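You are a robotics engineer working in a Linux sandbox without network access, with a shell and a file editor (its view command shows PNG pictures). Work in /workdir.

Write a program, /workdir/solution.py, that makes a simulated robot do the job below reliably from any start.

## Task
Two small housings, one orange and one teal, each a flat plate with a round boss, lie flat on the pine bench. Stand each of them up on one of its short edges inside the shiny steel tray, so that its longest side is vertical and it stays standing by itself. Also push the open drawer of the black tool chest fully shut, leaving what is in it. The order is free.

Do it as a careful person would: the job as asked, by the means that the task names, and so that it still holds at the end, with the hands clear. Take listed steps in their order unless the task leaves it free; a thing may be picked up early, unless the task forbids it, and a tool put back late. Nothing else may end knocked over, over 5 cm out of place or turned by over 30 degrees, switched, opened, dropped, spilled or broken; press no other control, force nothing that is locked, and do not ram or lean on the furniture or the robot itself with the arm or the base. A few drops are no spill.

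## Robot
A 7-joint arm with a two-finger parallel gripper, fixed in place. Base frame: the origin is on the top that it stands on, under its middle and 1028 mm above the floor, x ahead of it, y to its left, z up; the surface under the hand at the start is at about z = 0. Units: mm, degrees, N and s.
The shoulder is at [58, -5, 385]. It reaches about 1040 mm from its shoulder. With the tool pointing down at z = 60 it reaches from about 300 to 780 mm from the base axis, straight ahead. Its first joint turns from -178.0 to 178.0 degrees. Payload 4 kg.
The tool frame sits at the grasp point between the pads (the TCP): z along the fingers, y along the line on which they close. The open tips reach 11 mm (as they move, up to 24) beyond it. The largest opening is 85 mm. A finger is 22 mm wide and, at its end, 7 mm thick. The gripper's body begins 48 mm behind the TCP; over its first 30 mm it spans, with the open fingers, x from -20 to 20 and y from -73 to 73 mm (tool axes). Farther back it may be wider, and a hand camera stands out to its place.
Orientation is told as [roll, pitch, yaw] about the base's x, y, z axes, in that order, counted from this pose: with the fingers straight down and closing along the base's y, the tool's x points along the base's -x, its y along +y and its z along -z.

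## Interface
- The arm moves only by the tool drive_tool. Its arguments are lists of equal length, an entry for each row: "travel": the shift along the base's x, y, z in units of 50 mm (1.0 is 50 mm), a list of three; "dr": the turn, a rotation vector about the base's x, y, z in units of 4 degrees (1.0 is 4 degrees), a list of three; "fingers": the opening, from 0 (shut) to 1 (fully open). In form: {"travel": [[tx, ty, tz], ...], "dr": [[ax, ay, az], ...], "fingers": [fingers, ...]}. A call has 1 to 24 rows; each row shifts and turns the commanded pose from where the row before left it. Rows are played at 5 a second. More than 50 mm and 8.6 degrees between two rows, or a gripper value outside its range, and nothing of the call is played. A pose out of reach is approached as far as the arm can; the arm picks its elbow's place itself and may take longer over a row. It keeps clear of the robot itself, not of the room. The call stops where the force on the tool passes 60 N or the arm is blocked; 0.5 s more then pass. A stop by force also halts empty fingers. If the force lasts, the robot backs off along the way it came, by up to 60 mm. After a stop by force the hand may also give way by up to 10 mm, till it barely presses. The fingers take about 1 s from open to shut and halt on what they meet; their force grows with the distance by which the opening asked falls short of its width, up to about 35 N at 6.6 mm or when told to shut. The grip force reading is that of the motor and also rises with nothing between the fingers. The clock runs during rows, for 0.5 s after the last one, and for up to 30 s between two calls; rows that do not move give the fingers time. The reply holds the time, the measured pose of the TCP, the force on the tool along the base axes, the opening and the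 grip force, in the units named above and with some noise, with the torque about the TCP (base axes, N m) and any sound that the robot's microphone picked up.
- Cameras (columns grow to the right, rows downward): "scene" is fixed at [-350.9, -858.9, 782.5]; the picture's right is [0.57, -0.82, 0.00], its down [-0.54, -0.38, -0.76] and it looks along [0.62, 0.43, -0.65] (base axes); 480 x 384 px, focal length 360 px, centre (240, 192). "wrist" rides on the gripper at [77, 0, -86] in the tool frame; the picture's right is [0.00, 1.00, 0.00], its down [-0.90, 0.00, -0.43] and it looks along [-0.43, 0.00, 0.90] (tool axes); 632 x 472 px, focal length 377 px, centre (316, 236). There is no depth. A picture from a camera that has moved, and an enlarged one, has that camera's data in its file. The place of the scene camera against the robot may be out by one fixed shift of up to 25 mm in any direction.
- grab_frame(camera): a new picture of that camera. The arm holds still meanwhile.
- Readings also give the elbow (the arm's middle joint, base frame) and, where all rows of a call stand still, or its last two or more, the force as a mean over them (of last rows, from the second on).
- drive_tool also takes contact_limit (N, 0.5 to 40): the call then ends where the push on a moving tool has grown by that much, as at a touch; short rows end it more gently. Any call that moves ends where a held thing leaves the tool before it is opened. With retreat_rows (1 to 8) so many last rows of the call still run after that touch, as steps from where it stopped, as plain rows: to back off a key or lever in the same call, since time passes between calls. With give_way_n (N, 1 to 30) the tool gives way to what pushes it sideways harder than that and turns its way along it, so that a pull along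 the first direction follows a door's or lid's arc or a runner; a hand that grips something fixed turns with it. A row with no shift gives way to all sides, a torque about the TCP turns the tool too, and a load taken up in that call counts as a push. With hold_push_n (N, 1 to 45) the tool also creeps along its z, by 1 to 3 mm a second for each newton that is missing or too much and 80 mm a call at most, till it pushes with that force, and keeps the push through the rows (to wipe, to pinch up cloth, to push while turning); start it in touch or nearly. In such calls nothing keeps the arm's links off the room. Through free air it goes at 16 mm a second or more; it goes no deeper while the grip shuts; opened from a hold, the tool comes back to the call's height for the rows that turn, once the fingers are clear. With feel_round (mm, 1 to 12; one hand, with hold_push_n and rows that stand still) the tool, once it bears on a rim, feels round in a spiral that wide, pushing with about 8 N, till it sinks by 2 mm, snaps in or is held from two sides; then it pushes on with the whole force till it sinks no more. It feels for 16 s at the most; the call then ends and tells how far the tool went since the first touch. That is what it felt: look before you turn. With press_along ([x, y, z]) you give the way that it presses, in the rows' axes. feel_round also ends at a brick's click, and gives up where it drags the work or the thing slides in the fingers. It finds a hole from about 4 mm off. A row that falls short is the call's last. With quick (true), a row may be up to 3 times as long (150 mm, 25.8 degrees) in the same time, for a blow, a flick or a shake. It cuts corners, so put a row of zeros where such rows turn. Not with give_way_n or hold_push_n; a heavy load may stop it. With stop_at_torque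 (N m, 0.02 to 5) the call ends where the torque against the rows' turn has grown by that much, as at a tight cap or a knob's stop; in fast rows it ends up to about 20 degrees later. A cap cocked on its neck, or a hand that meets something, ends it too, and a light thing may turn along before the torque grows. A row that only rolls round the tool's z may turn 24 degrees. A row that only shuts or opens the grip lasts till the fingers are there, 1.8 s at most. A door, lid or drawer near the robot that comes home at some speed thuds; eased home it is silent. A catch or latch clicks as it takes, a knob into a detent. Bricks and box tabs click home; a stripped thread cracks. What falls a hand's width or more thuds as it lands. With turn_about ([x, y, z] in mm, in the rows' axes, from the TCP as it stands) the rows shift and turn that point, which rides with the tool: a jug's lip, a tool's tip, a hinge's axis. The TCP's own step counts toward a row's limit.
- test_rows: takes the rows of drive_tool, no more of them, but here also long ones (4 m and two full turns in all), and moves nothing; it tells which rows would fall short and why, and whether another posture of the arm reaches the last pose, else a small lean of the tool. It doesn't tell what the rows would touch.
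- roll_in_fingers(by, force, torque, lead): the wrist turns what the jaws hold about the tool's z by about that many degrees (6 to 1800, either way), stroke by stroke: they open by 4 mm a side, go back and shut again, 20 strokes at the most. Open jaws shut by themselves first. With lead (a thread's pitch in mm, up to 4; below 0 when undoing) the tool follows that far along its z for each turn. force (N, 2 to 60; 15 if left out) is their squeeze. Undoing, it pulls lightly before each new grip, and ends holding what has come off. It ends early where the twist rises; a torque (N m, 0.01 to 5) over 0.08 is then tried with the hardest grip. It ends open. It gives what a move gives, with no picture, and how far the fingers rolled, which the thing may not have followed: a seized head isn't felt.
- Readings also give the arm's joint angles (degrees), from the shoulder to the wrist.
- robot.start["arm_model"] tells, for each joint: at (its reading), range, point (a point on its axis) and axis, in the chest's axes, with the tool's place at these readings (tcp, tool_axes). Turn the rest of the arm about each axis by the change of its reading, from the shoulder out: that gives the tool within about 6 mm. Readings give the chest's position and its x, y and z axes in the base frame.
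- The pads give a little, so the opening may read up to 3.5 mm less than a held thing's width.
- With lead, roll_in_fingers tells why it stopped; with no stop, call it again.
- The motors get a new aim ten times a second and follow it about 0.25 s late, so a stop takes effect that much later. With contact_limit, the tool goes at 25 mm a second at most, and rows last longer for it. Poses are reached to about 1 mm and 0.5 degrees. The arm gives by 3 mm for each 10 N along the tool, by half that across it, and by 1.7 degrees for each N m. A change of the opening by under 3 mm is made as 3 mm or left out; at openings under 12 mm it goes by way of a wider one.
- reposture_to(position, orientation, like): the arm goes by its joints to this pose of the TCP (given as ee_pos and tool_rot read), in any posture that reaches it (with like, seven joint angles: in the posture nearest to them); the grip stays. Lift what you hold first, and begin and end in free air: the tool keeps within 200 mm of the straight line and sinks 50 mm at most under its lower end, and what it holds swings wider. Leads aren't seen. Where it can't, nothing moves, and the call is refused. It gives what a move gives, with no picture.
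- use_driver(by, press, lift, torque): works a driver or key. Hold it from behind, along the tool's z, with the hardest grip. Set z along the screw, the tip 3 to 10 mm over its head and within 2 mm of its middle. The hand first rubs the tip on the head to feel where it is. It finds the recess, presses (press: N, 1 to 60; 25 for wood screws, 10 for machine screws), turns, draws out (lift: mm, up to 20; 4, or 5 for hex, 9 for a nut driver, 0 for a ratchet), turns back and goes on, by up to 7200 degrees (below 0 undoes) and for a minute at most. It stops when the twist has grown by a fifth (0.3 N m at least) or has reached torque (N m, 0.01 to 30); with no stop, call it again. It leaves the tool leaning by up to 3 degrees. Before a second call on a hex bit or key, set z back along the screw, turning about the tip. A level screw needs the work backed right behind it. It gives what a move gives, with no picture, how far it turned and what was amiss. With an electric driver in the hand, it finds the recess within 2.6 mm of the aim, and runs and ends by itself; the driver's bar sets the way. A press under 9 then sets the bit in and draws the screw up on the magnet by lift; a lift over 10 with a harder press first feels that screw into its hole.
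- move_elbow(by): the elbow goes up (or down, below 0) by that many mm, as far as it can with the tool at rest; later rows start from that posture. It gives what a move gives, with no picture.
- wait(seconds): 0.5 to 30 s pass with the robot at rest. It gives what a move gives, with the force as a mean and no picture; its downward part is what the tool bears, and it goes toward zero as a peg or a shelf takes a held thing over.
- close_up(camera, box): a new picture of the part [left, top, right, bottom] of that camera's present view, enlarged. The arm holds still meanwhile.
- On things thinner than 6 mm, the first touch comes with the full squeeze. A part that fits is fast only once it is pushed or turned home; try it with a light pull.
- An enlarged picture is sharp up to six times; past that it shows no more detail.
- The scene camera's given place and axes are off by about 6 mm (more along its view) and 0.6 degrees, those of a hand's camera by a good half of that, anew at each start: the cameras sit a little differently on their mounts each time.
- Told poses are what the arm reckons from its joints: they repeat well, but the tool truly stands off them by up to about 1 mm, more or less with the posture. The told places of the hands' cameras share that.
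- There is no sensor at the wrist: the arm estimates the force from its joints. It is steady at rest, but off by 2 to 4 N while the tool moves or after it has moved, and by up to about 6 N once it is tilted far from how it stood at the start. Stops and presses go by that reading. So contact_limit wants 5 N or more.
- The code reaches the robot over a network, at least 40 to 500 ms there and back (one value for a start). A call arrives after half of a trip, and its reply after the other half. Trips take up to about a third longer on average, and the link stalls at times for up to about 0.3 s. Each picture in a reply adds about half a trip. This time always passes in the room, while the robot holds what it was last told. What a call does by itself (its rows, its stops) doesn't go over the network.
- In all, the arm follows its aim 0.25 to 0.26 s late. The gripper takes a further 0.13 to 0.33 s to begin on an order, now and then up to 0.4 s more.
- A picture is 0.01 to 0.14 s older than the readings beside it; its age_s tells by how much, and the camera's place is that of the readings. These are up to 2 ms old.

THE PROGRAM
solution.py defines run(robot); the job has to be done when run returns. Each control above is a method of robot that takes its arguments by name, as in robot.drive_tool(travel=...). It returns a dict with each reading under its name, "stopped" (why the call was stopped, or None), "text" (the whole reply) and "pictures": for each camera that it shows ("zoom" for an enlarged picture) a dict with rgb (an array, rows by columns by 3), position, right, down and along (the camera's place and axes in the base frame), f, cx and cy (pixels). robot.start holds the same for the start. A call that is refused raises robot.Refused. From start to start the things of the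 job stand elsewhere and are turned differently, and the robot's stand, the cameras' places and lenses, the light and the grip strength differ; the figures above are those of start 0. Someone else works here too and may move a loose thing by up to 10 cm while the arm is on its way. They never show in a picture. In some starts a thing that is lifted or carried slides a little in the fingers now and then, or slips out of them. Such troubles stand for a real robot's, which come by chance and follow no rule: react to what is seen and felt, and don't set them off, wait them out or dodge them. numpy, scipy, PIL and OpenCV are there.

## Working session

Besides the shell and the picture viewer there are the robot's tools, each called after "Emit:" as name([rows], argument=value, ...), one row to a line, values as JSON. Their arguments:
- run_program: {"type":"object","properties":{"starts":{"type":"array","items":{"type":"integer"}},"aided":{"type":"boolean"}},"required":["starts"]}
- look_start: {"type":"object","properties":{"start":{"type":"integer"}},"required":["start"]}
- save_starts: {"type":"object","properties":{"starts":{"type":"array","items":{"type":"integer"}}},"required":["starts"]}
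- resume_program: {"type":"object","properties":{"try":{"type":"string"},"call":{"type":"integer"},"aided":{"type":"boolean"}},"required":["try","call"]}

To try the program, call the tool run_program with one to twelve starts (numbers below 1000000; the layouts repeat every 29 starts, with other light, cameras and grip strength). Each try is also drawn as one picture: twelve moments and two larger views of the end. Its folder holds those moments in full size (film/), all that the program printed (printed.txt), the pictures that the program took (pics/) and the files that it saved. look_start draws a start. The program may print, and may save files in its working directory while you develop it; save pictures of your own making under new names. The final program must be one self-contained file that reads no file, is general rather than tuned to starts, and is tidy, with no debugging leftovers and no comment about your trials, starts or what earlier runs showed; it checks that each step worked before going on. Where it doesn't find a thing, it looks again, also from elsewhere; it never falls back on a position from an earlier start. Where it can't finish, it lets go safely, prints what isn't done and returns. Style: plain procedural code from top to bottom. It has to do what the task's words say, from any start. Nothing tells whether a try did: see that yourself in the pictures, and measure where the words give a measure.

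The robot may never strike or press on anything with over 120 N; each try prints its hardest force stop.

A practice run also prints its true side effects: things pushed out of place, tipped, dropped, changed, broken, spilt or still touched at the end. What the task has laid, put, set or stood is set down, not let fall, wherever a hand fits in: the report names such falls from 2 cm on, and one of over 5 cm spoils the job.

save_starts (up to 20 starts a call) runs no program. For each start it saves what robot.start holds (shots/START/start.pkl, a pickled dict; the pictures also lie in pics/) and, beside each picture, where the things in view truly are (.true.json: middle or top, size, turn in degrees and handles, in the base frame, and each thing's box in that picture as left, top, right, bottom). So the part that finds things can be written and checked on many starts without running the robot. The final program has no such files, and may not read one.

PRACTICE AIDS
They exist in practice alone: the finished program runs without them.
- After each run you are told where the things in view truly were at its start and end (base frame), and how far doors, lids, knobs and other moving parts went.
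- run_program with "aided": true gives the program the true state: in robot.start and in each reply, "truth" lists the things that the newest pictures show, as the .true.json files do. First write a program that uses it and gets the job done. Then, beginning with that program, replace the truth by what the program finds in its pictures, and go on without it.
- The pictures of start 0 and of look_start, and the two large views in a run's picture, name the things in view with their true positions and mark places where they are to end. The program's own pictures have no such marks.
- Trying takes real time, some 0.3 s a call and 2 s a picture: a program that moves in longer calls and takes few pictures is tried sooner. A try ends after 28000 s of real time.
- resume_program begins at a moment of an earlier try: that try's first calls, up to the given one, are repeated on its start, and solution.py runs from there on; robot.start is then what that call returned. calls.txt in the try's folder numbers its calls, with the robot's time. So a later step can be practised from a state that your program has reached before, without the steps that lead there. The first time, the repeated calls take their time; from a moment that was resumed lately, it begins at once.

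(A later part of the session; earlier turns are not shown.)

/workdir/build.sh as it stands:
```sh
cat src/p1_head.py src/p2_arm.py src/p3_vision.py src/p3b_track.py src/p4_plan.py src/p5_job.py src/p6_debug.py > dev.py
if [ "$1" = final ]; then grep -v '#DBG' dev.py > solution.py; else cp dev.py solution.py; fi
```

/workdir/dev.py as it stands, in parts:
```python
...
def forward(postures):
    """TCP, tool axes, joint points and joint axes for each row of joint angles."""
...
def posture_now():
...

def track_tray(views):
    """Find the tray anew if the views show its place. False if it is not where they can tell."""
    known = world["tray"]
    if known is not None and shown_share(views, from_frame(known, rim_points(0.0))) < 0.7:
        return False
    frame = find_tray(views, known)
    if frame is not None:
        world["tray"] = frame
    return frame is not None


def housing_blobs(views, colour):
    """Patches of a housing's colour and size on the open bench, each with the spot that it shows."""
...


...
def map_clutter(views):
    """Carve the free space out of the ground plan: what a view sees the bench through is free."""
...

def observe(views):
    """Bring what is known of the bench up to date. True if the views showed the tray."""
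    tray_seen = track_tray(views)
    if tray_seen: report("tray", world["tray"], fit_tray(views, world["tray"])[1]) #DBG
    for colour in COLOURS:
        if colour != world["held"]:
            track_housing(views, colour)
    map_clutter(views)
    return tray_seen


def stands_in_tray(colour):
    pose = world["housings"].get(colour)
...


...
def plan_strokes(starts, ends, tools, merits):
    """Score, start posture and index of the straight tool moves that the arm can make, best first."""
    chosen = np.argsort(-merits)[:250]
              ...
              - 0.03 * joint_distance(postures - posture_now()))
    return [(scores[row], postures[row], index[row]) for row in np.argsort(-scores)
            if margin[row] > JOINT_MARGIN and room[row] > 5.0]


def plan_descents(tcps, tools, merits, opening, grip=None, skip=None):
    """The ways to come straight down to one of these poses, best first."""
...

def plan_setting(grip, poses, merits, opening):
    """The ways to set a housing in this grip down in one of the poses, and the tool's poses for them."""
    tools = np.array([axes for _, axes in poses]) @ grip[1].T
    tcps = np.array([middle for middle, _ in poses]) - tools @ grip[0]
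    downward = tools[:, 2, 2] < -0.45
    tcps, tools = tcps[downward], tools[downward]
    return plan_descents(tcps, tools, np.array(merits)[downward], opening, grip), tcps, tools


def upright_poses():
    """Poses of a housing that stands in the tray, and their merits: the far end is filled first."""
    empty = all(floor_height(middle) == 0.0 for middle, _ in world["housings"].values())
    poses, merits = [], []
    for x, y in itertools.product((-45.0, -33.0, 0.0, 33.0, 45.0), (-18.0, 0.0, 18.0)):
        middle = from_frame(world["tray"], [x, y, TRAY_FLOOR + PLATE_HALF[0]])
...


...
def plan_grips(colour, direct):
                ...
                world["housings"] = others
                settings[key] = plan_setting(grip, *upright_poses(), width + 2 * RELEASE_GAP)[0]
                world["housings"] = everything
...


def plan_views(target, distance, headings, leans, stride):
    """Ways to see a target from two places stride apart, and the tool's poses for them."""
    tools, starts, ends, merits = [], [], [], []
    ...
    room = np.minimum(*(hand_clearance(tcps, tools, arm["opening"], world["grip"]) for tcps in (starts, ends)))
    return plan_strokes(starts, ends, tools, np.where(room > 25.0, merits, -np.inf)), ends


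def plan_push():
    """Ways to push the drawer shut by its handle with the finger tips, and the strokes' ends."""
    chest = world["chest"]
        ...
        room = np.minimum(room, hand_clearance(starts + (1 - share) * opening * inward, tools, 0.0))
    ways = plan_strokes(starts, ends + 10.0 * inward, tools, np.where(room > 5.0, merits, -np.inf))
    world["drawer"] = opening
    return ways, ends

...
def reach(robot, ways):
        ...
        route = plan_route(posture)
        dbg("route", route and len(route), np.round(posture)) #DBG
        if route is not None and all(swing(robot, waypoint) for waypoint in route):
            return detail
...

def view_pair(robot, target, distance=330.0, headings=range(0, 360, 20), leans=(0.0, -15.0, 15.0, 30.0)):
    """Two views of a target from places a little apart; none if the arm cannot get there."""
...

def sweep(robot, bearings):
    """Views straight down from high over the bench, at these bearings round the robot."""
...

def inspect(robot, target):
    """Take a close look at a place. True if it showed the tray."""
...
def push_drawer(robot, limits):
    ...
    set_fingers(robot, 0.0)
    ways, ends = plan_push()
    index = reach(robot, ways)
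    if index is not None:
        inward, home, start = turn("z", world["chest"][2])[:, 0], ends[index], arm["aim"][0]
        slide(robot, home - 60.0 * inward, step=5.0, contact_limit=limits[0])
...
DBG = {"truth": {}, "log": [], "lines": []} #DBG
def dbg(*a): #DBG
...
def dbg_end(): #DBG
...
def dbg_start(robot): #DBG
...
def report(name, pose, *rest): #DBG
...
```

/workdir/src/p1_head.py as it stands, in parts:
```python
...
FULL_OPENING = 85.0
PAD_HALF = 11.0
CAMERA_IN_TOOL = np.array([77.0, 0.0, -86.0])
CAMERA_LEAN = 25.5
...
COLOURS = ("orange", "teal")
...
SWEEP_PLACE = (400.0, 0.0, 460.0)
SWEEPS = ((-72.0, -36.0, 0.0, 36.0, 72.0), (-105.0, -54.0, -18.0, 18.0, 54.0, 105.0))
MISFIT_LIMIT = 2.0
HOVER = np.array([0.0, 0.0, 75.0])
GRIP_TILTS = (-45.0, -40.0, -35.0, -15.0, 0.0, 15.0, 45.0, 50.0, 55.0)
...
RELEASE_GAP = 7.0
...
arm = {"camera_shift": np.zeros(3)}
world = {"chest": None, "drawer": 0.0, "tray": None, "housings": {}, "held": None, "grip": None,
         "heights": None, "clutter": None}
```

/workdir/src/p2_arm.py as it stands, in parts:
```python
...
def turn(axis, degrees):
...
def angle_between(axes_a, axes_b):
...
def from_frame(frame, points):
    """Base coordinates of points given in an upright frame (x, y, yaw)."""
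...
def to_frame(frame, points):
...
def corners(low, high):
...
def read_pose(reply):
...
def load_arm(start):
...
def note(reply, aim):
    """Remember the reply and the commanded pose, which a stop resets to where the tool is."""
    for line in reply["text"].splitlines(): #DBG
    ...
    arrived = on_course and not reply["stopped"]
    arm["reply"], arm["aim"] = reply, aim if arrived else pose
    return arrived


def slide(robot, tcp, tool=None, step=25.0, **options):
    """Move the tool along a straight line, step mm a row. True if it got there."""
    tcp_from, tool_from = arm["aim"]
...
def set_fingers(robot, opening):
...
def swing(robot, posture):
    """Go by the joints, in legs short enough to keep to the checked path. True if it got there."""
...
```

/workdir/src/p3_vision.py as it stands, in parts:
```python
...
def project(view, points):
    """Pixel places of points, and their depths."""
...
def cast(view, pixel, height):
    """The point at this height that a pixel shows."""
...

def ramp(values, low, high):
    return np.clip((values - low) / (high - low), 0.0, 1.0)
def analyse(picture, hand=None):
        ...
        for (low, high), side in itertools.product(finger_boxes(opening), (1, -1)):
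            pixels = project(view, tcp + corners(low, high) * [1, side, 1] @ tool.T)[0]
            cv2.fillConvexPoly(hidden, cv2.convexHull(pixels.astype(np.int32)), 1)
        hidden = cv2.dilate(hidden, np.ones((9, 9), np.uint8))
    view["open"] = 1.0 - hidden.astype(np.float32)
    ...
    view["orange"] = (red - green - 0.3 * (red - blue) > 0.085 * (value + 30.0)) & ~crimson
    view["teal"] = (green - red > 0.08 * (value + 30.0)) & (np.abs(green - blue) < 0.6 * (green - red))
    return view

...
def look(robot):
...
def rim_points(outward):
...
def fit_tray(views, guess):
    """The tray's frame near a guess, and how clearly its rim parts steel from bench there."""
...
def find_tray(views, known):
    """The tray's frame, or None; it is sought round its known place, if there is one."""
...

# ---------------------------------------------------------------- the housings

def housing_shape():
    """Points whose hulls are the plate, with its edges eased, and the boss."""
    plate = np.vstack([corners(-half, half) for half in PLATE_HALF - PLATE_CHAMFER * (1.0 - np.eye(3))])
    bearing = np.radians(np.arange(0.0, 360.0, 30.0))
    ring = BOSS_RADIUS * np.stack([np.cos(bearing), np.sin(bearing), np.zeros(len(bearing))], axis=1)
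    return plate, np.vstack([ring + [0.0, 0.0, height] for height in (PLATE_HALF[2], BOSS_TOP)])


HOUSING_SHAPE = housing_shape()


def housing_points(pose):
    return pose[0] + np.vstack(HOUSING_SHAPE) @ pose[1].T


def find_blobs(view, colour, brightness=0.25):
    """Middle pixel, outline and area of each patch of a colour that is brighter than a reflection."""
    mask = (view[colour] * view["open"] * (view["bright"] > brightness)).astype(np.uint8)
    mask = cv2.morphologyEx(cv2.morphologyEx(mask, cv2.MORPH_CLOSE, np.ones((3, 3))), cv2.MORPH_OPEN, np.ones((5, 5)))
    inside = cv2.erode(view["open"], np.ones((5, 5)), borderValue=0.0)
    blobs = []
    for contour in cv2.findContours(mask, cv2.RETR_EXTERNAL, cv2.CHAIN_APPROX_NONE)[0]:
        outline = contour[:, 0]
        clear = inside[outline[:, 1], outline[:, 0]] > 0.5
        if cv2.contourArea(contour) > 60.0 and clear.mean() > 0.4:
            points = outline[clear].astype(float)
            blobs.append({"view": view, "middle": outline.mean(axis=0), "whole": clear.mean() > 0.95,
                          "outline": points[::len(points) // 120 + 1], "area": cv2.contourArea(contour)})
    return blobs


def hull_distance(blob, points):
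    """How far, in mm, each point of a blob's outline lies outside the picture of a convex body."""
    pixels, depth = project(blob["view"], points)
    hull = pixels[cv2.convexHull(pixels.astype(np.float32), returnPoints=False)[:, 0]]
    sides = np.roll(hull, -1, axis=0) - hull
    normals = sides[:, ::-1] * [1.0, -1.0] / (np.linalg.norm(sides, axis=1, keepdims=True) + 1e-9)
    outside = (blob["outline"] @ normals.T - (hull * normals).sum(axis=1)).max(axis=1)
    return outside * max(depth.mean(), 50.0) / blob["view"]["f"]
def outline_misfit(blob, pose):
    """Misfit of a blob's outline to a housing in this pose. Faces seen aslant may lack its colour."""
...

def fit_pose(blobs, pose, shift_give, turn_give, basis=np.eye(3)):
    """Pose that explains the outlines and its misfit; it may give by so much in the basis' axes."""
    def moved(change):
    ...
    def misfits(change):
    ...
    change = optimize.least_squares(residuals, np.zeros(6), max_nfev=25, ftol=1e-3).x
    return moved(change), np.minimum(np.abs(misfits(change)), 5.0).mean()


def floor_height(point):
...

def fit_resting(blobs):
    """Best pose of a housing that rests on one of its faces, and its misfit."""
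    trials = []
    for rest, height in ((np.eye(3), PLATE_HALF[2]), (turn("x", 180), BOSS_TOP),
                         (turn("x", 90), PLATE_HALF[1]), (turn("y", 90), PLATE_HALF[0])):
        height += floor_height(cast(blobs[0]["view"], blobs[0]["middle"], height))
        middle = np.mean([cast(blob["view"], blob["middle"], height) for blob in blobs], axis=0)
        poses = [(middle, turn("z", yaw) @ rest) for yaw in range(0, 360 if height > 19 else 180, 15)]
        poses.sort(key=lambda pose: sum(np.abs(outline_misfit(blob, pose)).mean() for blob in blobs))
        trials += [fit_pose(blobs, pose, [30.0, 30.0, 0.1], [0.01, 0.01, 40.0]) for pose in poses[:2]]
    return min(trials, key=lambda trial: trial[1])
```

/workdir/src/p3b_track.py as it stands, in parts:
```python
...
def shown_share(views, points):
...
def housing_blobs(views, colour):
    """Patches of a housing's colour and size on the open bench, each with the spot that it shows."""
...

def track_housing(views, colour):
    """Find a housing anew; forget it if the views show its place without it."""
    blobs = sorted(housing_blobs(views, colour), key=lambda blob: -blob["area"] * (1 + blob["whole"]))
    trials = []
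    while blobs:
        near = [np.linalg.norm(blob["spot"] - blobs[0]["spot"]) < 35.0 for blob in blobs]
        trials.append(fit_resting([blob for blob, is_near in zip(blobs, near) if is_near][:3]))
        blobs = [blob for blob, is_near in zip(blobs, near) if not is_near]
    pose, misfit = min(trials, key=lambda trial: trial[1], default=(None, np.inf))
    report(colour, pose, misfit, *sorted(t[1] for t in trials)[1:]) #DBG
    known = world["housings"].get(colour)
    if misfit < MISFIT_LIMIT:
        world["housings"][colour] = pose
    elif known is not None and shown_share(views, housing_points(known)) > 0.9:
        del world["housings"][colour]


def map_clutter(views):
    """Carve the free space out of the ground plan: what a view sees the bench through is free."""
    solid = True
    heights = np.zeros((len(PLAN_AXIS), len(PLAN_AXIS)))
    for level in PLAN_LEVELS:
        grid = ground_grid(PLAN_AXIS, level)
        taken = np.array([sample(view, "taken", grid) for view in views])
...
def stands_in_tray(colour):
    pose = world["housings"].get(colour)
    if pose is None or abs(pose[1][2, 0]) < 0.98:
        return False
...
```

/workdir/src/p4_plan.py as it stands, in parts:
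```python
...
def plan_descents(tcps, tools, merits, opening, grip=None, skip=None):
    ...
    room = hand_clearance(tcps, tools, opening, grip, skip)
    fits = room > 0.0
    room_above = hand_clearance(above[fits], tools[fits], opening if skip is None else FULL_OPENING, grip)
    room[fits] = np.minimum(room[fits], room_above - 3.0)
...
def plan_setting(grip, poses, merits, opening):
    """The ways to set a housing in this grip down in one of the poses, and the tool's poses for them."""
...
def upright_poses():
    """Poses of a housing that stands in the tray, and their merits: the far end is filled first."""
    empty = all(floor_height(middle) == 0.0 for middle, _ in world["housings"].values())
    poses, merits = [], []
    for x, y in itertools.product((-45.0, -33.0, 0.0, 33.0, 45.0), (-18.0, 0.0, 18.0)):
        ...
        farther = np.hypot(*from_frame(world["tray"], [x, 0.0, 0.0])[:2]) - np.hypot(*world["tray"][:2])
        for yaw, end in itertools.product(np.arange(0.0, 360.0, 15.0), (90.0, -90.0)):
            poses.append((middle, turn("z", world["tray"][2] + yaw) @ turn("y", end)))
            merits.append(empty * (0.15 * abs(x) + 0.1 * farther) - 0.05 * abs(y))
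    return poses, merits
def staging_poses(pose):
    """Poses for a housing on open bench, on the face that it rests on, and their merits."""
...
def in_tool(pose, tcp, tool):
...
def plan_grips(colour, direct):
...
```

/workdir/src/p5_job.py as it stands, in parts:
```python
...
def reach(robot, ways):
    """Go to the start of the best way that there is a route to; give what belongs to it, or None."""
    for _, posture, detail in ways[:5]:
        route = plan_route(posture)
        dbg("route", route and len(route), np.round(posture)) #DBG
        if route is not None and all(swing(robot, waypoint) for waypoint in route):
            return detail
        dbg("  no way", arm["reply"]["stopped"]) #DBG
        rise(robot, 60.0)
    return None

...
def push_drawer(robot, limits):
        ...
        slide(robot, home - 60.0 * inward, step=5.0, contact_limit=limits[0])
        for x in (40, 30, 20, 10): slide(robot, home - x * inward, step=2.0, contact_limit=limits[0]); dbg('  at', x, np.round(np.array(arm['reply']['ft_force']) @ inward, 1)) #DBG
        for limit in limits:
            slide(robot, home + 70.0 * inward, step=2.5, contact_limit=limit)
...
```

View /workdir/v/a.png

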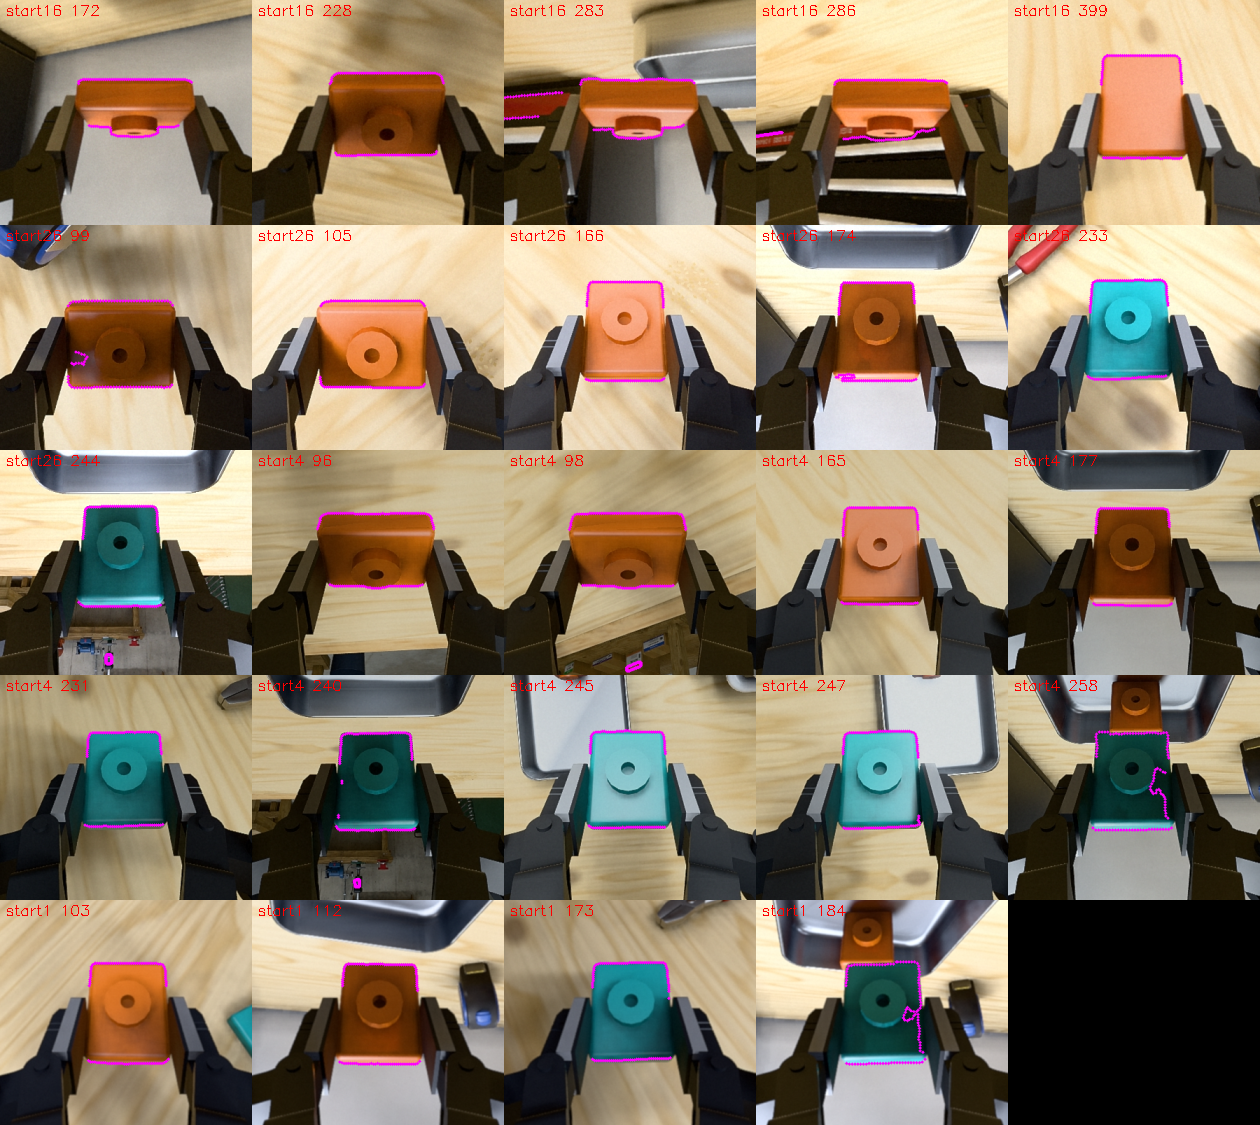

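```bash
cd /workdir && cp -r src src_v1 && python3 - <<'E'
import re
def sub(f,a,b):
    s=open(f).read();assert s.count(a)==1,(f,a,s.count(a));open(f,'w').write(s.replace(a,b))
H,A,V,T,P,J=['src/'+n for n in ('p1_head.py','p2_arm.py','p3_vision.py','p3b_track.py','p4_plan.py','p5_job.py')]
sub(H,'''MISFIT_LIMIT = 2.0
''','''MISFIT_LIMIT = 1.9
ROUNDS = 30
''')
sub(H,'''world = {"chest": None, "drawer": 0.0, "tray": None, "housings": {}, "held": None, "grip": None,
         "heights": None, "clutter": None}''','''world = {"chest": None, "drawer": 0.0, "tray": None, "heights": None, "clutter": None,
         "housings": {}, "unsure": set(), "last_place": {}, "held": None, "grip": None, "blocked": []}''')
sub(H,'''PAD_HALF = 11.0
''','''EMPTY_WIDTH = 9.0
PAD_HALF = 11.0
''')
sub(A,'''    """Remember the reply and the commanded pose, which a stop resets to where the tool is."""''','''    """Remember the reply, the commanded pose (a stop resets it) and where a housing was lost."""''')
sub(A,'''    arm["reply"], arm["aim"] = reply, aim if arrived else pose
''','''    arm["reply"], arm["aim"] = reply, aim if arrived else pose
    if world["held"] and reply["width"] < EMPTY_WIDTH:
        dbg("  LOST", np.round(pose[0])) #DBG
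        world["last_place"][world["held"]] = pose[0]
        world["held"] = world["grip"] = None
''')
sub(V,'''def ramp(values''','''def paint(mask, view, points):
    """Mark the picture of the convex body that the points span."""
    pixels = np.rint(project(view, points)[0]).astype(np.int32)
    cv2.fillConvexPoly(mask, cv2.convexHull(pixels), 1)


def ramp(values''')
sub(V,'''            pixels = project(view, tcp + corners(low, high) * [1, side, 1] @ tool.T)[0]
            cv2.fillConvexPoly(hidden, cv2.convexHull(pixels.astype(np.int32)), 1)
''','''            paint(hidden, view, tcp + corners(low, high) * [1, side, 1] @ tool.T)
''')
sub(V,'''    view["teal"] = (green - red > 0.08 * (value + 30.0)) & (np.abs(green - blue) < 0.6 * (green - red))
''','''    least_teal = 0.17 - 0.7 * (np.median(redness[woody]) if woody.any() else 0.08)
    view["teal"] = (green - red > least_teal * (value + 30.0)) & (np.abs(green - blue) < 0.6 * (green - red))
''')
sub(V,'''blobs.append({"view": view, "middle"''','''blobs.append({"view": view, "colour": colour, "middle"''')
sub(V,'''def fit_pose(blobs''','''def coloured_share(views, colour, pose):
    """How much of a housing's picture in this pose has its colour."""
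    pixels = []
    for view in views:
        mask = np.zeros(view["open"].shape, np.uint8)
        for part in HOUSING_SHAPE:
            paint(mask, view, pose[0] + part @ pose[1].T)
        pixels.append(view[colour][mask * view["open"] > 0.5])
    pixels = np.concatenate(pixels)
    return pixels.sum() / max(len(pixels), 1)


def fit_pose(blobs''')
sub(V,'''    return moved(change), np.minimum(np.abs(misfits(change)), 5.0).mean()
''','''    share = coloured_share([blob["view"] for blob in blobs], blobs[0]["colour"], moved(change))
    return moved(change), np.minimum(np.abs(misfits(change)), 5.0).mean() + 4.0 * max(0.85 - share, 0.0)
''')
s=open(V).read();i=s.index('def fit_resting');open(V,'w').write(s[:i]+'''def fit_resting(blobs):
    """Best pose of a housing at rest, and its misfit, to which unlikely poses add."""
    trials = []
    for rest, rarity in ((np.eye(3), 0.0), (turn("x", 180), 0.15), (turn("x", 90), 0.4), (turn("y", 90), 0.4)):
        height = -housing_points((np.zeros(3), rest))[:, 2].min()
        floor = floor_height(cast(blobs[0]["view"], blobs[0]["middle"], height))
        middle = np.mean([cast(blob["view"], blob["middle"], floor + height) for blob in blobs], axis=0)
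        poses = [(middle, turn("z", yaw) @ rest) for yaw in range(0, 180 if rest[2, 2] ** 2 > 0.5 else 360, 15)]
        poses.sort(key=lambda pose: sum(np.abs(outline_misfit(blob, pose)).mean() for blob in blobs))
        for pose in poses[:2]:
            pose, misfit = fit_pose(blobs, pose, *ON_THE_GROUND)
            trials.append((pose, misfit + rarity * (floor == 0.0)))
    if min(misfit for _, misfit in trials) > 1.0 and sum(blob["whole"] for blob in blobs) > 1:
        leaning = [fit_pose(blobs, pose, *ANY_WAY) for pose, _ in trials]
        trials += [(pose, misfit + 0.9) for pose, misfit in leaning if housing_points(pose)[:, 2].min() > -5.0]
    return min(trials, key=lambda trial: trial[1])
''')
sub(H,'''HOVER = np''','''ON_THE_GROUND = ([30.0, 30.0, 0.1], [0.01, 0.01, 40.0])
ANY_WAY = ([30.0, 30.0, 30.0], [40.0, 40.0, 40.0])
HOVER = np''')
s=open(T).read();i=s.index('def track_housing');j=s.index('def map_clutter');open(T,'w').write(s[:i]+'''def track_housing(views, colour):
    """Find a housing anew; doubt or forget it if the views show its place without it."""
    known = world["housings"].get(colour)
    place_shown = known is not None and shown_share(views, housing_points(known)) > 0.9
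    blobs = sorted(housing_blobs(views, colour), key=lambda blob: -blob["area"] * (1 + blob["whole"]))
    trials = []
    while blobs:
        near = [np.linalg.norm(blob["spot"] - blobs[0]["spot"]) < 35.0 for blob in blobs]
        if known is None or place_shown or blobs[0]["whole"]:
            trials.append(fit_resting([blob for blob, is_near in zip(blobs, near) if is_near][:3]))
        blobs = [blob for blob, is_near in zip(blobs, near) if not is_near]
    pose, misfit = min(trials, key=lambda trial: trial[1], default=(None, np.inf))
    report(colour, pose, misfit, *sorted(t[1] for t in trials)[1:]) #DBG
    if misfit < MISFIT_LIMIT:
        world["housings"][colour], world["last_place"][colour] = pose, pose[0]
        world["unsure"].discard(colour)
    elif place_shown:
        world["unsure"].add(colour)
        if coloured_share(views, colour, known) < 0.25:
            del world["housings"][colour]


'''+s[j:])
sub(T,'''    if pose is None or abs(pose[1][2, 0]) < 0.98:''','''    if pose is None or world["tray"] is None or colour in world["unsure"] or abs(pose[1][2, 0]) < 0.985:''')
E
sh build.sh; cat > t19.py <<'E'
from t16 import *
rows=[]
for d,t,V,T in sets():
    for col in S.COLOURS:
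        blobs=sorted(S.housing_blobs(V,col),key=lambda b:-b['area']*(1+b['whole']))
        while blobs:
            near=[np.linalg.norm(b['spot']-blobs[0]['spot'])<35 for b in blobs];G=[b for b,n in zip(blobs,near) if n][:3];blobs=[b for b,n in zip(blobs,near) if not n]
            pose,m=S.fit_resting(G);true=bool(T.get(col)) and np.linalg.norm((pose[0]-T[col]['centre'])[:2])<25
            tilt=round(np.degrees(np.arccos(np.clip(pose[1][2,2],-1,1))))
            rows.append((bool(true),col,d[5:],t,tilt,T[col]['tilt'] if true else -1,len(G),int(sum(b['whole'] for b in G)),round(float(m),2)))
print('TRUE',sum(r[0] for r in rows))
for r in rows:
    if r[0] and (r[-1]>1 or abs(r[4]-r[5])>5): print(r[1:])
print('FALSE',sum(not r[0] for r in rows))
for r in sorted([r for r in rows if not r[0]],key=lambda r:r[-1])[:12]: print(r[1:])
E
time python3 t19.py
```

```text
TRUE 102
('teal', '006_start31', 0, 0, 0, 3, 3, 1.11)
('orange', '008_start60', 0, 180, 0, 2, 1, 0.65)
('teal', '008_start60', 0, 0, 0, 3, 3, 1.16)
('orange', '008_start65', 0, 0, 0, 2, 2, 1.01)
('teal', '011_start16', 0, 0, 0, 2, 2, 1.58)
('orange', '011_start2', 0, 0, 0, 2, 1, 1.12)
('teal', '011_start2', 0, 0, 0, 3, 3, 1.48)
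('orange', '011_start26', 0, 180, 0, 3, 3, 1.2)
FALSE 58
('orange', '011_start16', 365, 180, -1, 1, 1, 0.41)
('orange', '011_start16', 373, 180, -1, 2, 2, 0.57)
('teal', '011_start16', 365, 0, -1, 2, 1, 0.73)
('orange', '008_start60', 0, 90, -1, 2, 1, 2.1)
('orange', '010_start17', 0, 90, -1, 2, 0, 2.29)
('orange', '008_start65', 0, 90, -1, 1, 1, 2.39)
('orange', '008_start31', 0, 90, -1, 2, 1, 2.46)
('orange', '011_start2', 0, 90, -1, 2, 1, 2.51)
('orange', '006_start7', 0, 90, -1, 1, 0, 2.64)
('orange', '008_start80', 0, 90, -1, 1, 1, 2.65)
('orange', '006_start31', 0, 90, -1, 1, 1, 2.71)
('orange', '008_start63', 0, 90, -1, 2, 2, 2.77)
real	1m4.661s
user	1m4.254s
sys	0m0.368s
```

```bash
cd /workdir && python3 - <<'E'
def sub(f,a,b):
    s=open(f).read();assert s.count(a)==1,(f,a,s.count(a));open(f,'w').write(s.replace(a,b))
H,A,V,T,P,J=['src/'+n for n in ('p1_head.py','p2_arm.py','p3_vision.py','p3b_track.py','p4_plan.py','p5_job.py')]
sub(P,'''    fits = room > 0.0
''','''    for tcp, tool in world["blocked"]:
        room[(np.linalg.norm(tcps - tcp, axis=1) < 8.0) & (np.abs(tools - tool).max(axis=(1, 2)) < 0.2)] = 0.0
    fits = room > 0.0
''')
sub(P,'''    empty = all(floor_height(middle) == 0.0 for middle, _ in world["housings"].values())
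''','''    inmates = [middle for middle, _ in world["housings"].values() if floor_height(middle) > 0.0]
''')
sub(P,'''        for yaw, end in itertools''','''        merit = 0.15 * np.linalg.norm(middle - inmates[0]) if inmates else 0.15 * abs(x) + 0.1 * farther
        for yaw, end in itertools''')
sub(P,'''merits.append(empty * (0.15 * abs(x) + 0.1 * farther) - 0.05 * abs(y))''','''merits.append(merit - 0.05 * abs(y))''')
sub(P,'''the far end is filled first.''','''far end first, then apart.''')
s=open(J).read();i=s.index('# ---------------------------------------------------------------- the housings')
open(J,'w').write(s[:i]+'''# ---------------------------------------------------------------- the housings

def find_housing(robot, colour):
    """Look closely at a housing; seek it round its last place, in the tray and all over the bench."""
    for place in (world["last_place"].get(colour), world["tray"], None):
        if place is None and colour not in world["housings"]:
            survey(robot)
        elif place is not None:
            inspect(robot, place)
        if colour in world["housings"]:
            break
    if colour in world["housings"] and (place is None or np.linalg.norm(place[:2] - world["last_place"][colour][:2]) > 60.0):
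        inspect(robot, world["last_place"][colour])
    return colour in world["housings"] and colour not in world["unsure"]


def sight_housing(robot, colour, expected):
    """From close above: the housing's pose, or None if it does not lie as expected."""
    view = look(robot)
    pixel = project(view, expected[0])[0]
    blobs = [blob for blob in find_blobs(view, colour, 0.1) if np.linalg.norm(blob["middle"] - pixel) < 110.0]
    if not blobs:
        dbg("  not sighted") #DBG
        return None
    pose, misfit = fit_pose([max(blobs, key=lambda blob: blob["area"])], expected, *ON_THE_GROUND)
    report(colour, pose, misfit, "sight", np.round(pose[0] - expected[0], 1)) #DBG
    if misfit > MISFIT_LIMIT or np.linalg.norm(pose[0] - expected[0]) > 9.0 or angle_between(pose[1], expected[1]) > 8.0:
        return None
    return pose


def let_go(robot, opening):
    """Open the fingers and lift them clear."""
    world["held"] = world["grip"] = None
    set_fingers(robot, opening)
    slide(robot, arm["aim"][0] + HOVER, step=12.0)


def take(robot, colour):
    """Grip a housing and lift it. True if it is in the fingers."""
    plans = plan_grips(colour, True) or plan_grips(colour, False)
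    chosen = reach(robot, plans)
    if chosen is None:
        return False
    tcp, tool, width, gap = chosen
    dbg("take", colour, len(plans), width, gap, round(np.degrees(np.arcsin(tool[2, 0]))), round(plans[0][0], 1)) #DBG
    planned = world["housings"][colour]
    pose = sight_housing(robot, colour, planned)
    if pose is None:
        world["blocked"].append((tcp, tool))
        return False
    tcp = tcp + (pose[0] - planned[0]) / 2.0
    set_fingers(robot, width + 2 * gap)
    slide(robot, tcp + HOVER, tool)
    ready = (slide(robot, tcp + [0.0, 0.0, 30.0], step=5.0, contact_limit=12.0)
             and sight_housing(robot, colour, pose) is not None)
    if ready:
        slide(robot, tcp, step=3.0, contact_limit=10.0)
        ready = arm["aim"][0][2] < tcp[2] + 3.0
    if ready:
        ready = width - 5.0 < set_fingers(robot, 0.0) < width + 3.0 and sight_housing(robot, colour, pose) is not None
        dbg("  grip", arm["reply"]["width"], arm["reply"]["gripper_force"], arm["reply"]["ft_force"]) #DBG
    if not ready:
        dbg("  not ready", np.round(arm["aim"][0] - tcp, 1)) #DBG
        world["blocked"].append((tcp, tool))
        let_go(robot, width + 2 * gap)
        return False
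    middle, axes = in_tool(planned, *read_pose(arm["reply"]))
    middle[1] = in_tool(planned, *chosen[:2])[0][1]
    world["held"], world["grip"] = colour, (middle, axes)
    del world["housings"][colour]
    slide(robot, arm["aim"][0] + HOVER, step=10.0)
    return world["held"] is not None


def has_slid(view):
    """Measure how the housing sits in the fingers, and note it if that has changed."""
    tcp, tool = read_pose(arm["reply"])
    expected = (tcp + tool @ world["grip"][0], tool @ world["grip"][1])
    pixel = project(view, expected[0])[0]
    blobs = [blob for blob in find_blobs(view, world["held"], 0.0) if np.linalg.norm(blob["middle"] - pixel) < 110.0]
    if not blobs:
        return False
    blob = max(blobs, key=lambda blob: blob["area"])
    pose, misfit = fit_pose([blob], expected, [6.0, 3.0, 6.0], [0.5, 8.0, 0.5], tool)
    dbg("  in hand", np.round((pose[0] - expected[0]) @ tool, 1), np.round(Rotation.from_matrix(pose[1] @ expected[1].T).as_rotvec(degrees=True) @ tool, 1), round(misfit, 2), arm["reply"]["width"]) #DBG
    report(world["held"], expected, misfit, "held") #DBG
    return False


def tray_has_moved(robot, view):
    """Check the tray's rim in a view from over it, and look properly if it is not in its place."""
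    def shift(frame):
        return np.abs(from_frame(frame, rim_points(0.0)) - from_frame(known, rim_points(0.0))).max()

    known = world["tray"]
    frame, contrast = fit_tray([view], known)
    report("tray", frame, contrast, "hover") #DBG
    return contrast < 0.4 or shift(frame) > 9.0


def touch_down(robot, tcp, leeway):
    """Lower the held housing till the ground bears it. True if that was within leeway of the plan."""
    if slide(robot, tcp + [0.0, 0.0, 14.0], step=5.0, contact_limit=10.0):
        has_slid(look(robot)) #DBG
        slide(robot, tcp - [0.0, 0.0, 12.0], step=1.2, contact_limit=6.0)
    dbg("  touch", bool(arm["reply"]["stopped"]), np.round(arm["aim"][0] - tcp, 1), arm["reply"]["width"]) #DBG
    return arm["aim"][0][2] < tcp[2] + leeway


def set_down(robot, poses, check_tray):
    """Carry the held housing to the best of the poses and leave it there. False if there is no way."""
    colour, grip, opening = world["held"], world["grip"], arm["reply"]["width"] + 2 * RELEASE_GAP
    ways, tcps, tools = plan_setting(grip, *poses, opening)
    index = reach(robot, ways)
    if index is None:
        return False
    tcp, tool = tcps[index], tools[index]
    goal = (tcp + tool @ grip[0], tool @ grip[1])
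    dbg("set", np.round(to_frame(world["tray"], goal[0])), round(np.degrees(np.arcsin(tool[2, 0]))), round(ways[0][0], 1)) #DBG
    view = look(robot)
    if has_slid(view):
        return True
    if check_tray and tray_has_moved(robot, view):
        inspect(robot, world["tray"])
        return True
    landed = touch_down(robot, tcp, 10.0 if floor_height(goal[0]) else 40.0)
    if world["held"] and landed:
        world["housings"][colour], world["last_place"][colour] = goal, goal[0]
        world["unsure"].add(colour)
        let_go(robot, opening)
    else:
        world["blocked"] += [(tcp, tool)] * (not landed)
        slide(robot, tcp + HOVER, step=12.0)
    return True


def move_housing(robot, colour):
    """One go at a housing: stand it in the tray, or lay it where it can be taken better."""
    before = world["housings"][colour]
    if take(robot, colour):
        has_slid(look(robot))
    for attempt in range(8):
        if world["held"] and not (attempt < 5 and set_down(robot, upright_poses(), attempt < 2)) and world["held"]:
            set_down(robot, staging_poses(before), False)
    if world["held"]:
        touch_down(robot, np.r_[arm["aim"][0][:2], 15.0], 0.0)
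        let_go(robot, FULL_OPENING)
    set_fingers(robot, FULL_OPENING)


def run(robot):
    dbg_start(robot) #DBG
    load_arm(robot.start)
    outward = (arm["aim"][0] - arm["points"][1])[:2]
    outward *= min(1.0, SWEEP_PLACE[0] / np.linalg.norm(outward))
    slide(robot, np.r_[arm["points"][1][:2] + outward, SWEEP_PLACE[2]], step=35.0)
    if not survey(robot):
        print("Nothing is done: the tool chest was not found.")
        return
    drawer_shut = shut_drawer(robot)

    goes = dict.fromkeys(COLOURS, 0)
    for _ in range(ROUNDS):
        todo = [colour for colour in COLOURS if not stands_in_tray(colour) and goes[colour] < ROUNDS * 0.6]
        if not todo:
            break
        if world["tray"] is None:
            survey(robot)
            continue
        colour = min(todo, key=lambda name: goes[name] - 3 * (name in world["unsure"] or name not in world["housings"]))
        dbg("ROUND", colour, goes) #DBG
        if not find_housing(robot, colour):
            goes[colour] += 4
        elif not stands_in_tray(colour):
            goes[colour] += 1
            move_housing(robot, colour)
    dbg_end() #DBG
    print("drawer", drawer_shut, [stands_in_tray(colour) for colour in COLOURS], arm["reply"]["t"])
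''')
sub(J,'''    for _, posture, detail in ways[:5]:
''','''    held = world["held"]
    for _, posture, detail in ways[:5]:
''')
sub(J,'''        if route is not None and all(swing(robot, waypoint) for waypoint in route):
            return detail
        dbg("  no way", arm["reply"]["stopped"]) #DBG
        rise(robot, 60.0)
''','''        if route is not None and all(swing(robot, waypoint) for waypoint in route) and world["held"] == held:
            return detail
        dbg("  no way", arm["reply"]["stopped"]) #DBG
        rise(robot, 60.0)
        if world["held"] != held:
            break
''')
sub(J,'''        for x in (40, 30, 20, 10): slide(robot, home - x * inward, step=2.0, contact_limit=limits[0]); dbg('  at', x, np.round(np.array(arm['reply']['ft_force']) @ inward, 1)) #DBG
''','')
E
sh build.sh; python3 -c "import dev"
```

```text
(no output)
```

```bash
cd /workdir && python3 - <<'E'
def sub(f,a,b):
    s=open(f).read();assert s.count(a)==1,(f,a,s.count(a));open(f,'w').write(s.replace(a,b))
def cut(f,a,b,new):
    s=open(f).read();i=s.index(a);j=s.index(b,i) if b else len(s);open(f,'w').write(s[:i]+new+s[j:])
H,A,V,T,P,J=['src/'+n for n in ('p1_head.py','p2_arm.py','p3_vision.py','p3b_track.py','p4_plan.py','p5_job.py')]
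sub(H,'ROUNDS = 30','ROUNDS = 12')
sub(P,'''"""Score, start posture and index of the straight tool moves that the arm can make, best first."""''','''"""Score, start posture and end pose of the straight tool moves that the arm can make, best first."""''')
sub(P,'''    return [(scores[row], postures[row], index[row]) for row in np.argsort(-scores)
''','''    return [(scores[row], postures[row], (ends[index[row]], tools[index[row]])) for row in np.argsort(-scores)
''')
cut(P,'def plan_setting','def upright_poses','''def plan_setting(grip, poses, merits, opening):
    """The ways to set a housing in this grip down in one of the poses, best first."""
    tools = np.array([axes for _, axes in poses]) @ grip[1].T
    tcps = np.array([middle for middle, _ in poses]) - tools @ grip[0]
    downward = tools[:, 2, 2] < -0.45
    return plan_descents(tcps[downward], tools[downward], np.array(merits)[downward], opening, grip)


''')
sub(P,'width + 2 * RELEASE_GAP)[0]','width + 2 * RELEASE_GAP)')
sub(P,'''    poses, merits = [], []
    for bearing, radius''','''    poses, merits = [pose], [-30.0]
    for bearing, radius''')
sub(P,'''Ways to see a target from two places stride apart, and the tool's poses for them.''','''Ways to see a target from two places stride apart, best first.''')
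sub(P,'np.where(room > 25.0, merits, -np.inf)), ends','np.where(room > 25.0, merits, -np.inf))')
sub(P,'''with the finger tips, and the strokes' ends.''','''with the finger tips, best first.''')
sub(P,'''    ways = plan_strokes(starts, ends + 10.0 * inward, tools''','''    ways = plan_strokes(starts, ends, tools''')
sub(P,'return ways, ends','return ways')
cut(J,'def view_pair','def sweep','''def view_pair(robot, target, distance, headings, leans):
    """Two views of a target from places a little apart; none if the arm cannot get there."""
    end = reach(robot, plan_views(target, distance, headings, leans, 130.0))
    if end is None:
        return []
    first = look(robot)
    slide(robot, end[0], step=33.0)
    return [first, look(robot)]


''')
cut(J,'def inspect','# ------','''def inspect(robot, target, leans=(0.0, -15.0, 15.0, 30.0)):
    """Take a close look at a place."""
    views = view_pair(robot, np.r_[target[:2], 10.0], 330.0, range(0, 360, 20), leans)
    if views:
        observe(views)


''')
sub(J,'''    ways, ends = plan_push()
    index = reach(robot, ways)
    if index is not None:
        inward, home, start = turn("z", world["chest"][2])[:, 0], ends[index], arm["aim"][0]''','''    end = reach(robot, plan_push())
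    if end is not None:
        inward, home, start = turn("z", world["chest"][2])[:, 0], end[0], arm["aim"][0]''')
cut(T,'def observe','def stands_in','''def observe(views):
    """Bring what is known of the bench up to date."""
    track_tray(views)
    for colour in COLOURS:
        if colour != world["held"]:
            track_housing(views, colour)
    map_clutter(views)


''')
cut(T,'def track_tray','def housing_blobs','''def track_tray(views):
    """Find the tray anew, unless the views miss its place."""
    known = world["tray"]
    if known is None or shown_share(views, from_frame(known, rim_points(0.0))) > 0.7:
        frame = find_tray(views, known)
        world["tray"] = known if frame is None else frame
        if frame is not None: report("tray", world["tray"], fit_tray(views, world["tray"])[1]) #DBG


''')
cut(J,'def find_housing','def sight_housing','''def find_housing(robot, colour):
    """Seek a housing round its last place, in the tray and all over the bench. True if seen well."""
    place = world["last_place"].get(colour, world["tray"])
    inspect(robot, place)
    if colour not in world["housings"] and np.linalg.norm(place[:2] - world["tray"][:2]) > 60.0:
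        inspect(robot, world["tray"])
    if colour not in world["housings"]:
        survey(robot)
    if colour not in world["housings"]:
        return False
    if colour in world["unsure"]:
        inspect(robot, world["last_place"][colour], (15.0, -15.0, 30.0))
    elif np.linalg.norm(world["last_place"][colour][:2] - place[:2]) > 60.0:
        inspect(robot, world["last_place"][colour])
    return colour in world["housings"] and colour not in world["unsure"]


''')
sub(J,'''    if chosen is None:
        return False
''','''    if chosen is None:
        world["blocked"] = []
        return False
''')
cut(J,'def tray_has_moved','def touch_down','''def tray_in_place(view):
    """Whether a view from over the tray shows its rim where it is known to be."""
    frame, contrast = fit_tray([view], world["tray"])
    report("tray", frame, contrast, "hover") #DBG
    shift = from_frame(frame, rim_points(0.0)) - from_frame(world["tray"], rim_points(0.0))
    return contrast > 0.4 and np.abs(shift).max() < 9.0


''')
cut(J,'def set_down',None,'''def set_down(robot, ways, check_tray):
    """Carry the held housing along the best way and leave it there, if all is as planned."""
    colour, grip = world["held"], world["grip"]
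    end = reach(robot, ways)
    if end is None:
        return
    tcp, tool = end
    goal = (tcp + tool @ grip[0], tool @ grip[1])
    in_tray = floor_height(goal[0]) > 0.0
    dbg("set", np.round(to_frame(world["tray"], goal[0])), round(np.degrees(np.arcsin(tool[2, 0]))), round(ways[0][0], 1)) #DBG
    view = look(robot)
    if has_slid(view):
        return
    if in_tray and check_tray and not tray_in_place(view):
        inspect(robot, world["tray"])
        return
    landed = touch_down(robot, tcp, 10.0 if in_tray else 40.0)
    if world["held"] and landed:
        world["housings"][colour], world["last_place"][colour] = goal, goal[0]
        world["unsure"].add(colour)
        let_go(robot, arm["reply"]["width"] + 2 * RELEASE_GAP)
        return
    if world["held"]:
        world["blocked"].append(end)
    slide(robot, tcp + HOVER, step=12.0)


def move_housing(robot, colour):
    """One go at a housing: stand it in the tray, or lay it where it can be taken better."""
    before = world["housings"][colour]
    if take(robot, colour):
        has_slid(look(robot))
    for attempt in range(9):
        if not world["held"]:
            break
        opening = arm["reply"]["width"] + 2 * RELEASE_GAP
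        ways = plan_setting(world["grip"], *upright_poses(), opening) if attempt < 6 else []
        set_down(robot, ways or plan_setting(world["grip"], *staging_poses(before), opening), attempt < 2)
    if world["held"]:
        world["last_place"][colour] = arm["aim"][0]
        touch_down(robot, np.r_[arm["aim"][0][:2], 15.0], 0.0)
        let_go(robot, arm["reply"]["width"] + 2 * RELEASE_GAP)
    set_fingers(robot, FULL_OPENING)


def stand_housings(robot):
    """Work on the housings by turns till a look shows each of them standing in the tray."""
    turns = dict.fromkeys(COLOURS, 0)
    for _ in range(ROUNDS):
        todo = [colour for colour in COLOURS if not stands_in_tray(colour)]
        if not todo:
            return
        colour = min(todo, key=turns.get)
        turns[colour] += 1
        dbg("ROUND", colour) #DBG
        for _ in range(3):
            if not find_housing(robot, colour) or stands_in_tray(colour):
                break
            move_housing(robot, colour)
        else:
            find_housing(robot, colour)


def run(robot):
    dbg_start(robot) #DBG
    load_arm(robot.start)
    outward = (arm["aim"][0] - arm["points"][1])[:2]
    outward *= min(1.0, SWEEP_PLACE[0] / np.linalg.norm(outward))
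    slide(robot, np.r_[arm["points"][1][:2] + outward, SWEEP_PLACE[2]], step=35.0)
    if not survey(robot):
        print("Nothing is done: the tool chest was not found.")
        return

    drawer_shut = shut_drawer(robot)
    if world["tray"] is None:
        survey(robot)
    if world["tray"] is not None:
        stand_housings(robot)
    drawer_shut = drawer_shut or shut_drawer(robot)

    left = [f"the {colour} housing does not stand in the tray" for colour in COLOURS if not stands_in_tray(colour)]
    if not drawer_shut:
        left.append("the drawer was not seen shut")
    print("Not done: " + "; ".join(left) + "." if left else "Done: drawer shut, both housings stand in the tray.")
    dbg("END"); dbg_end() #DBG
''')
sub(J,'''        dbg("route", route and len(route), np.round(posture)) #DBG
''','''        dbg("route", route and len(route), np.round(posture), *dbg_route(route)) #DBG
''')
open('src/p6_debug.py','a').write('''def dbg_route(route): #DBG
    if not route or not world["held"]: return () #DBG
    q = np.vstack([np.linspace(a, b, 20) for a, b in zip([posture_now()] + route, route)]); p = forward(q)[0] #DBG
    return ("carry top", round(p[:, 2].max()), "len", round(np.linalg.norm(np.diff(p, axis=0), axis=1).sum()), "direct", round(np.linalg.norm(p[0] - p[-1]))) #DBG
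''')
E
sh build.sh; python3 -m pyflakes dev.py 2>&1 | head; grep -n "plan_setting\|plan_push\|plan_views" t4.py
```

```text
python3.13: No module named pyflakes
24:    t=time.time();w,e=S.plan_push();tp=time.time()-t
```

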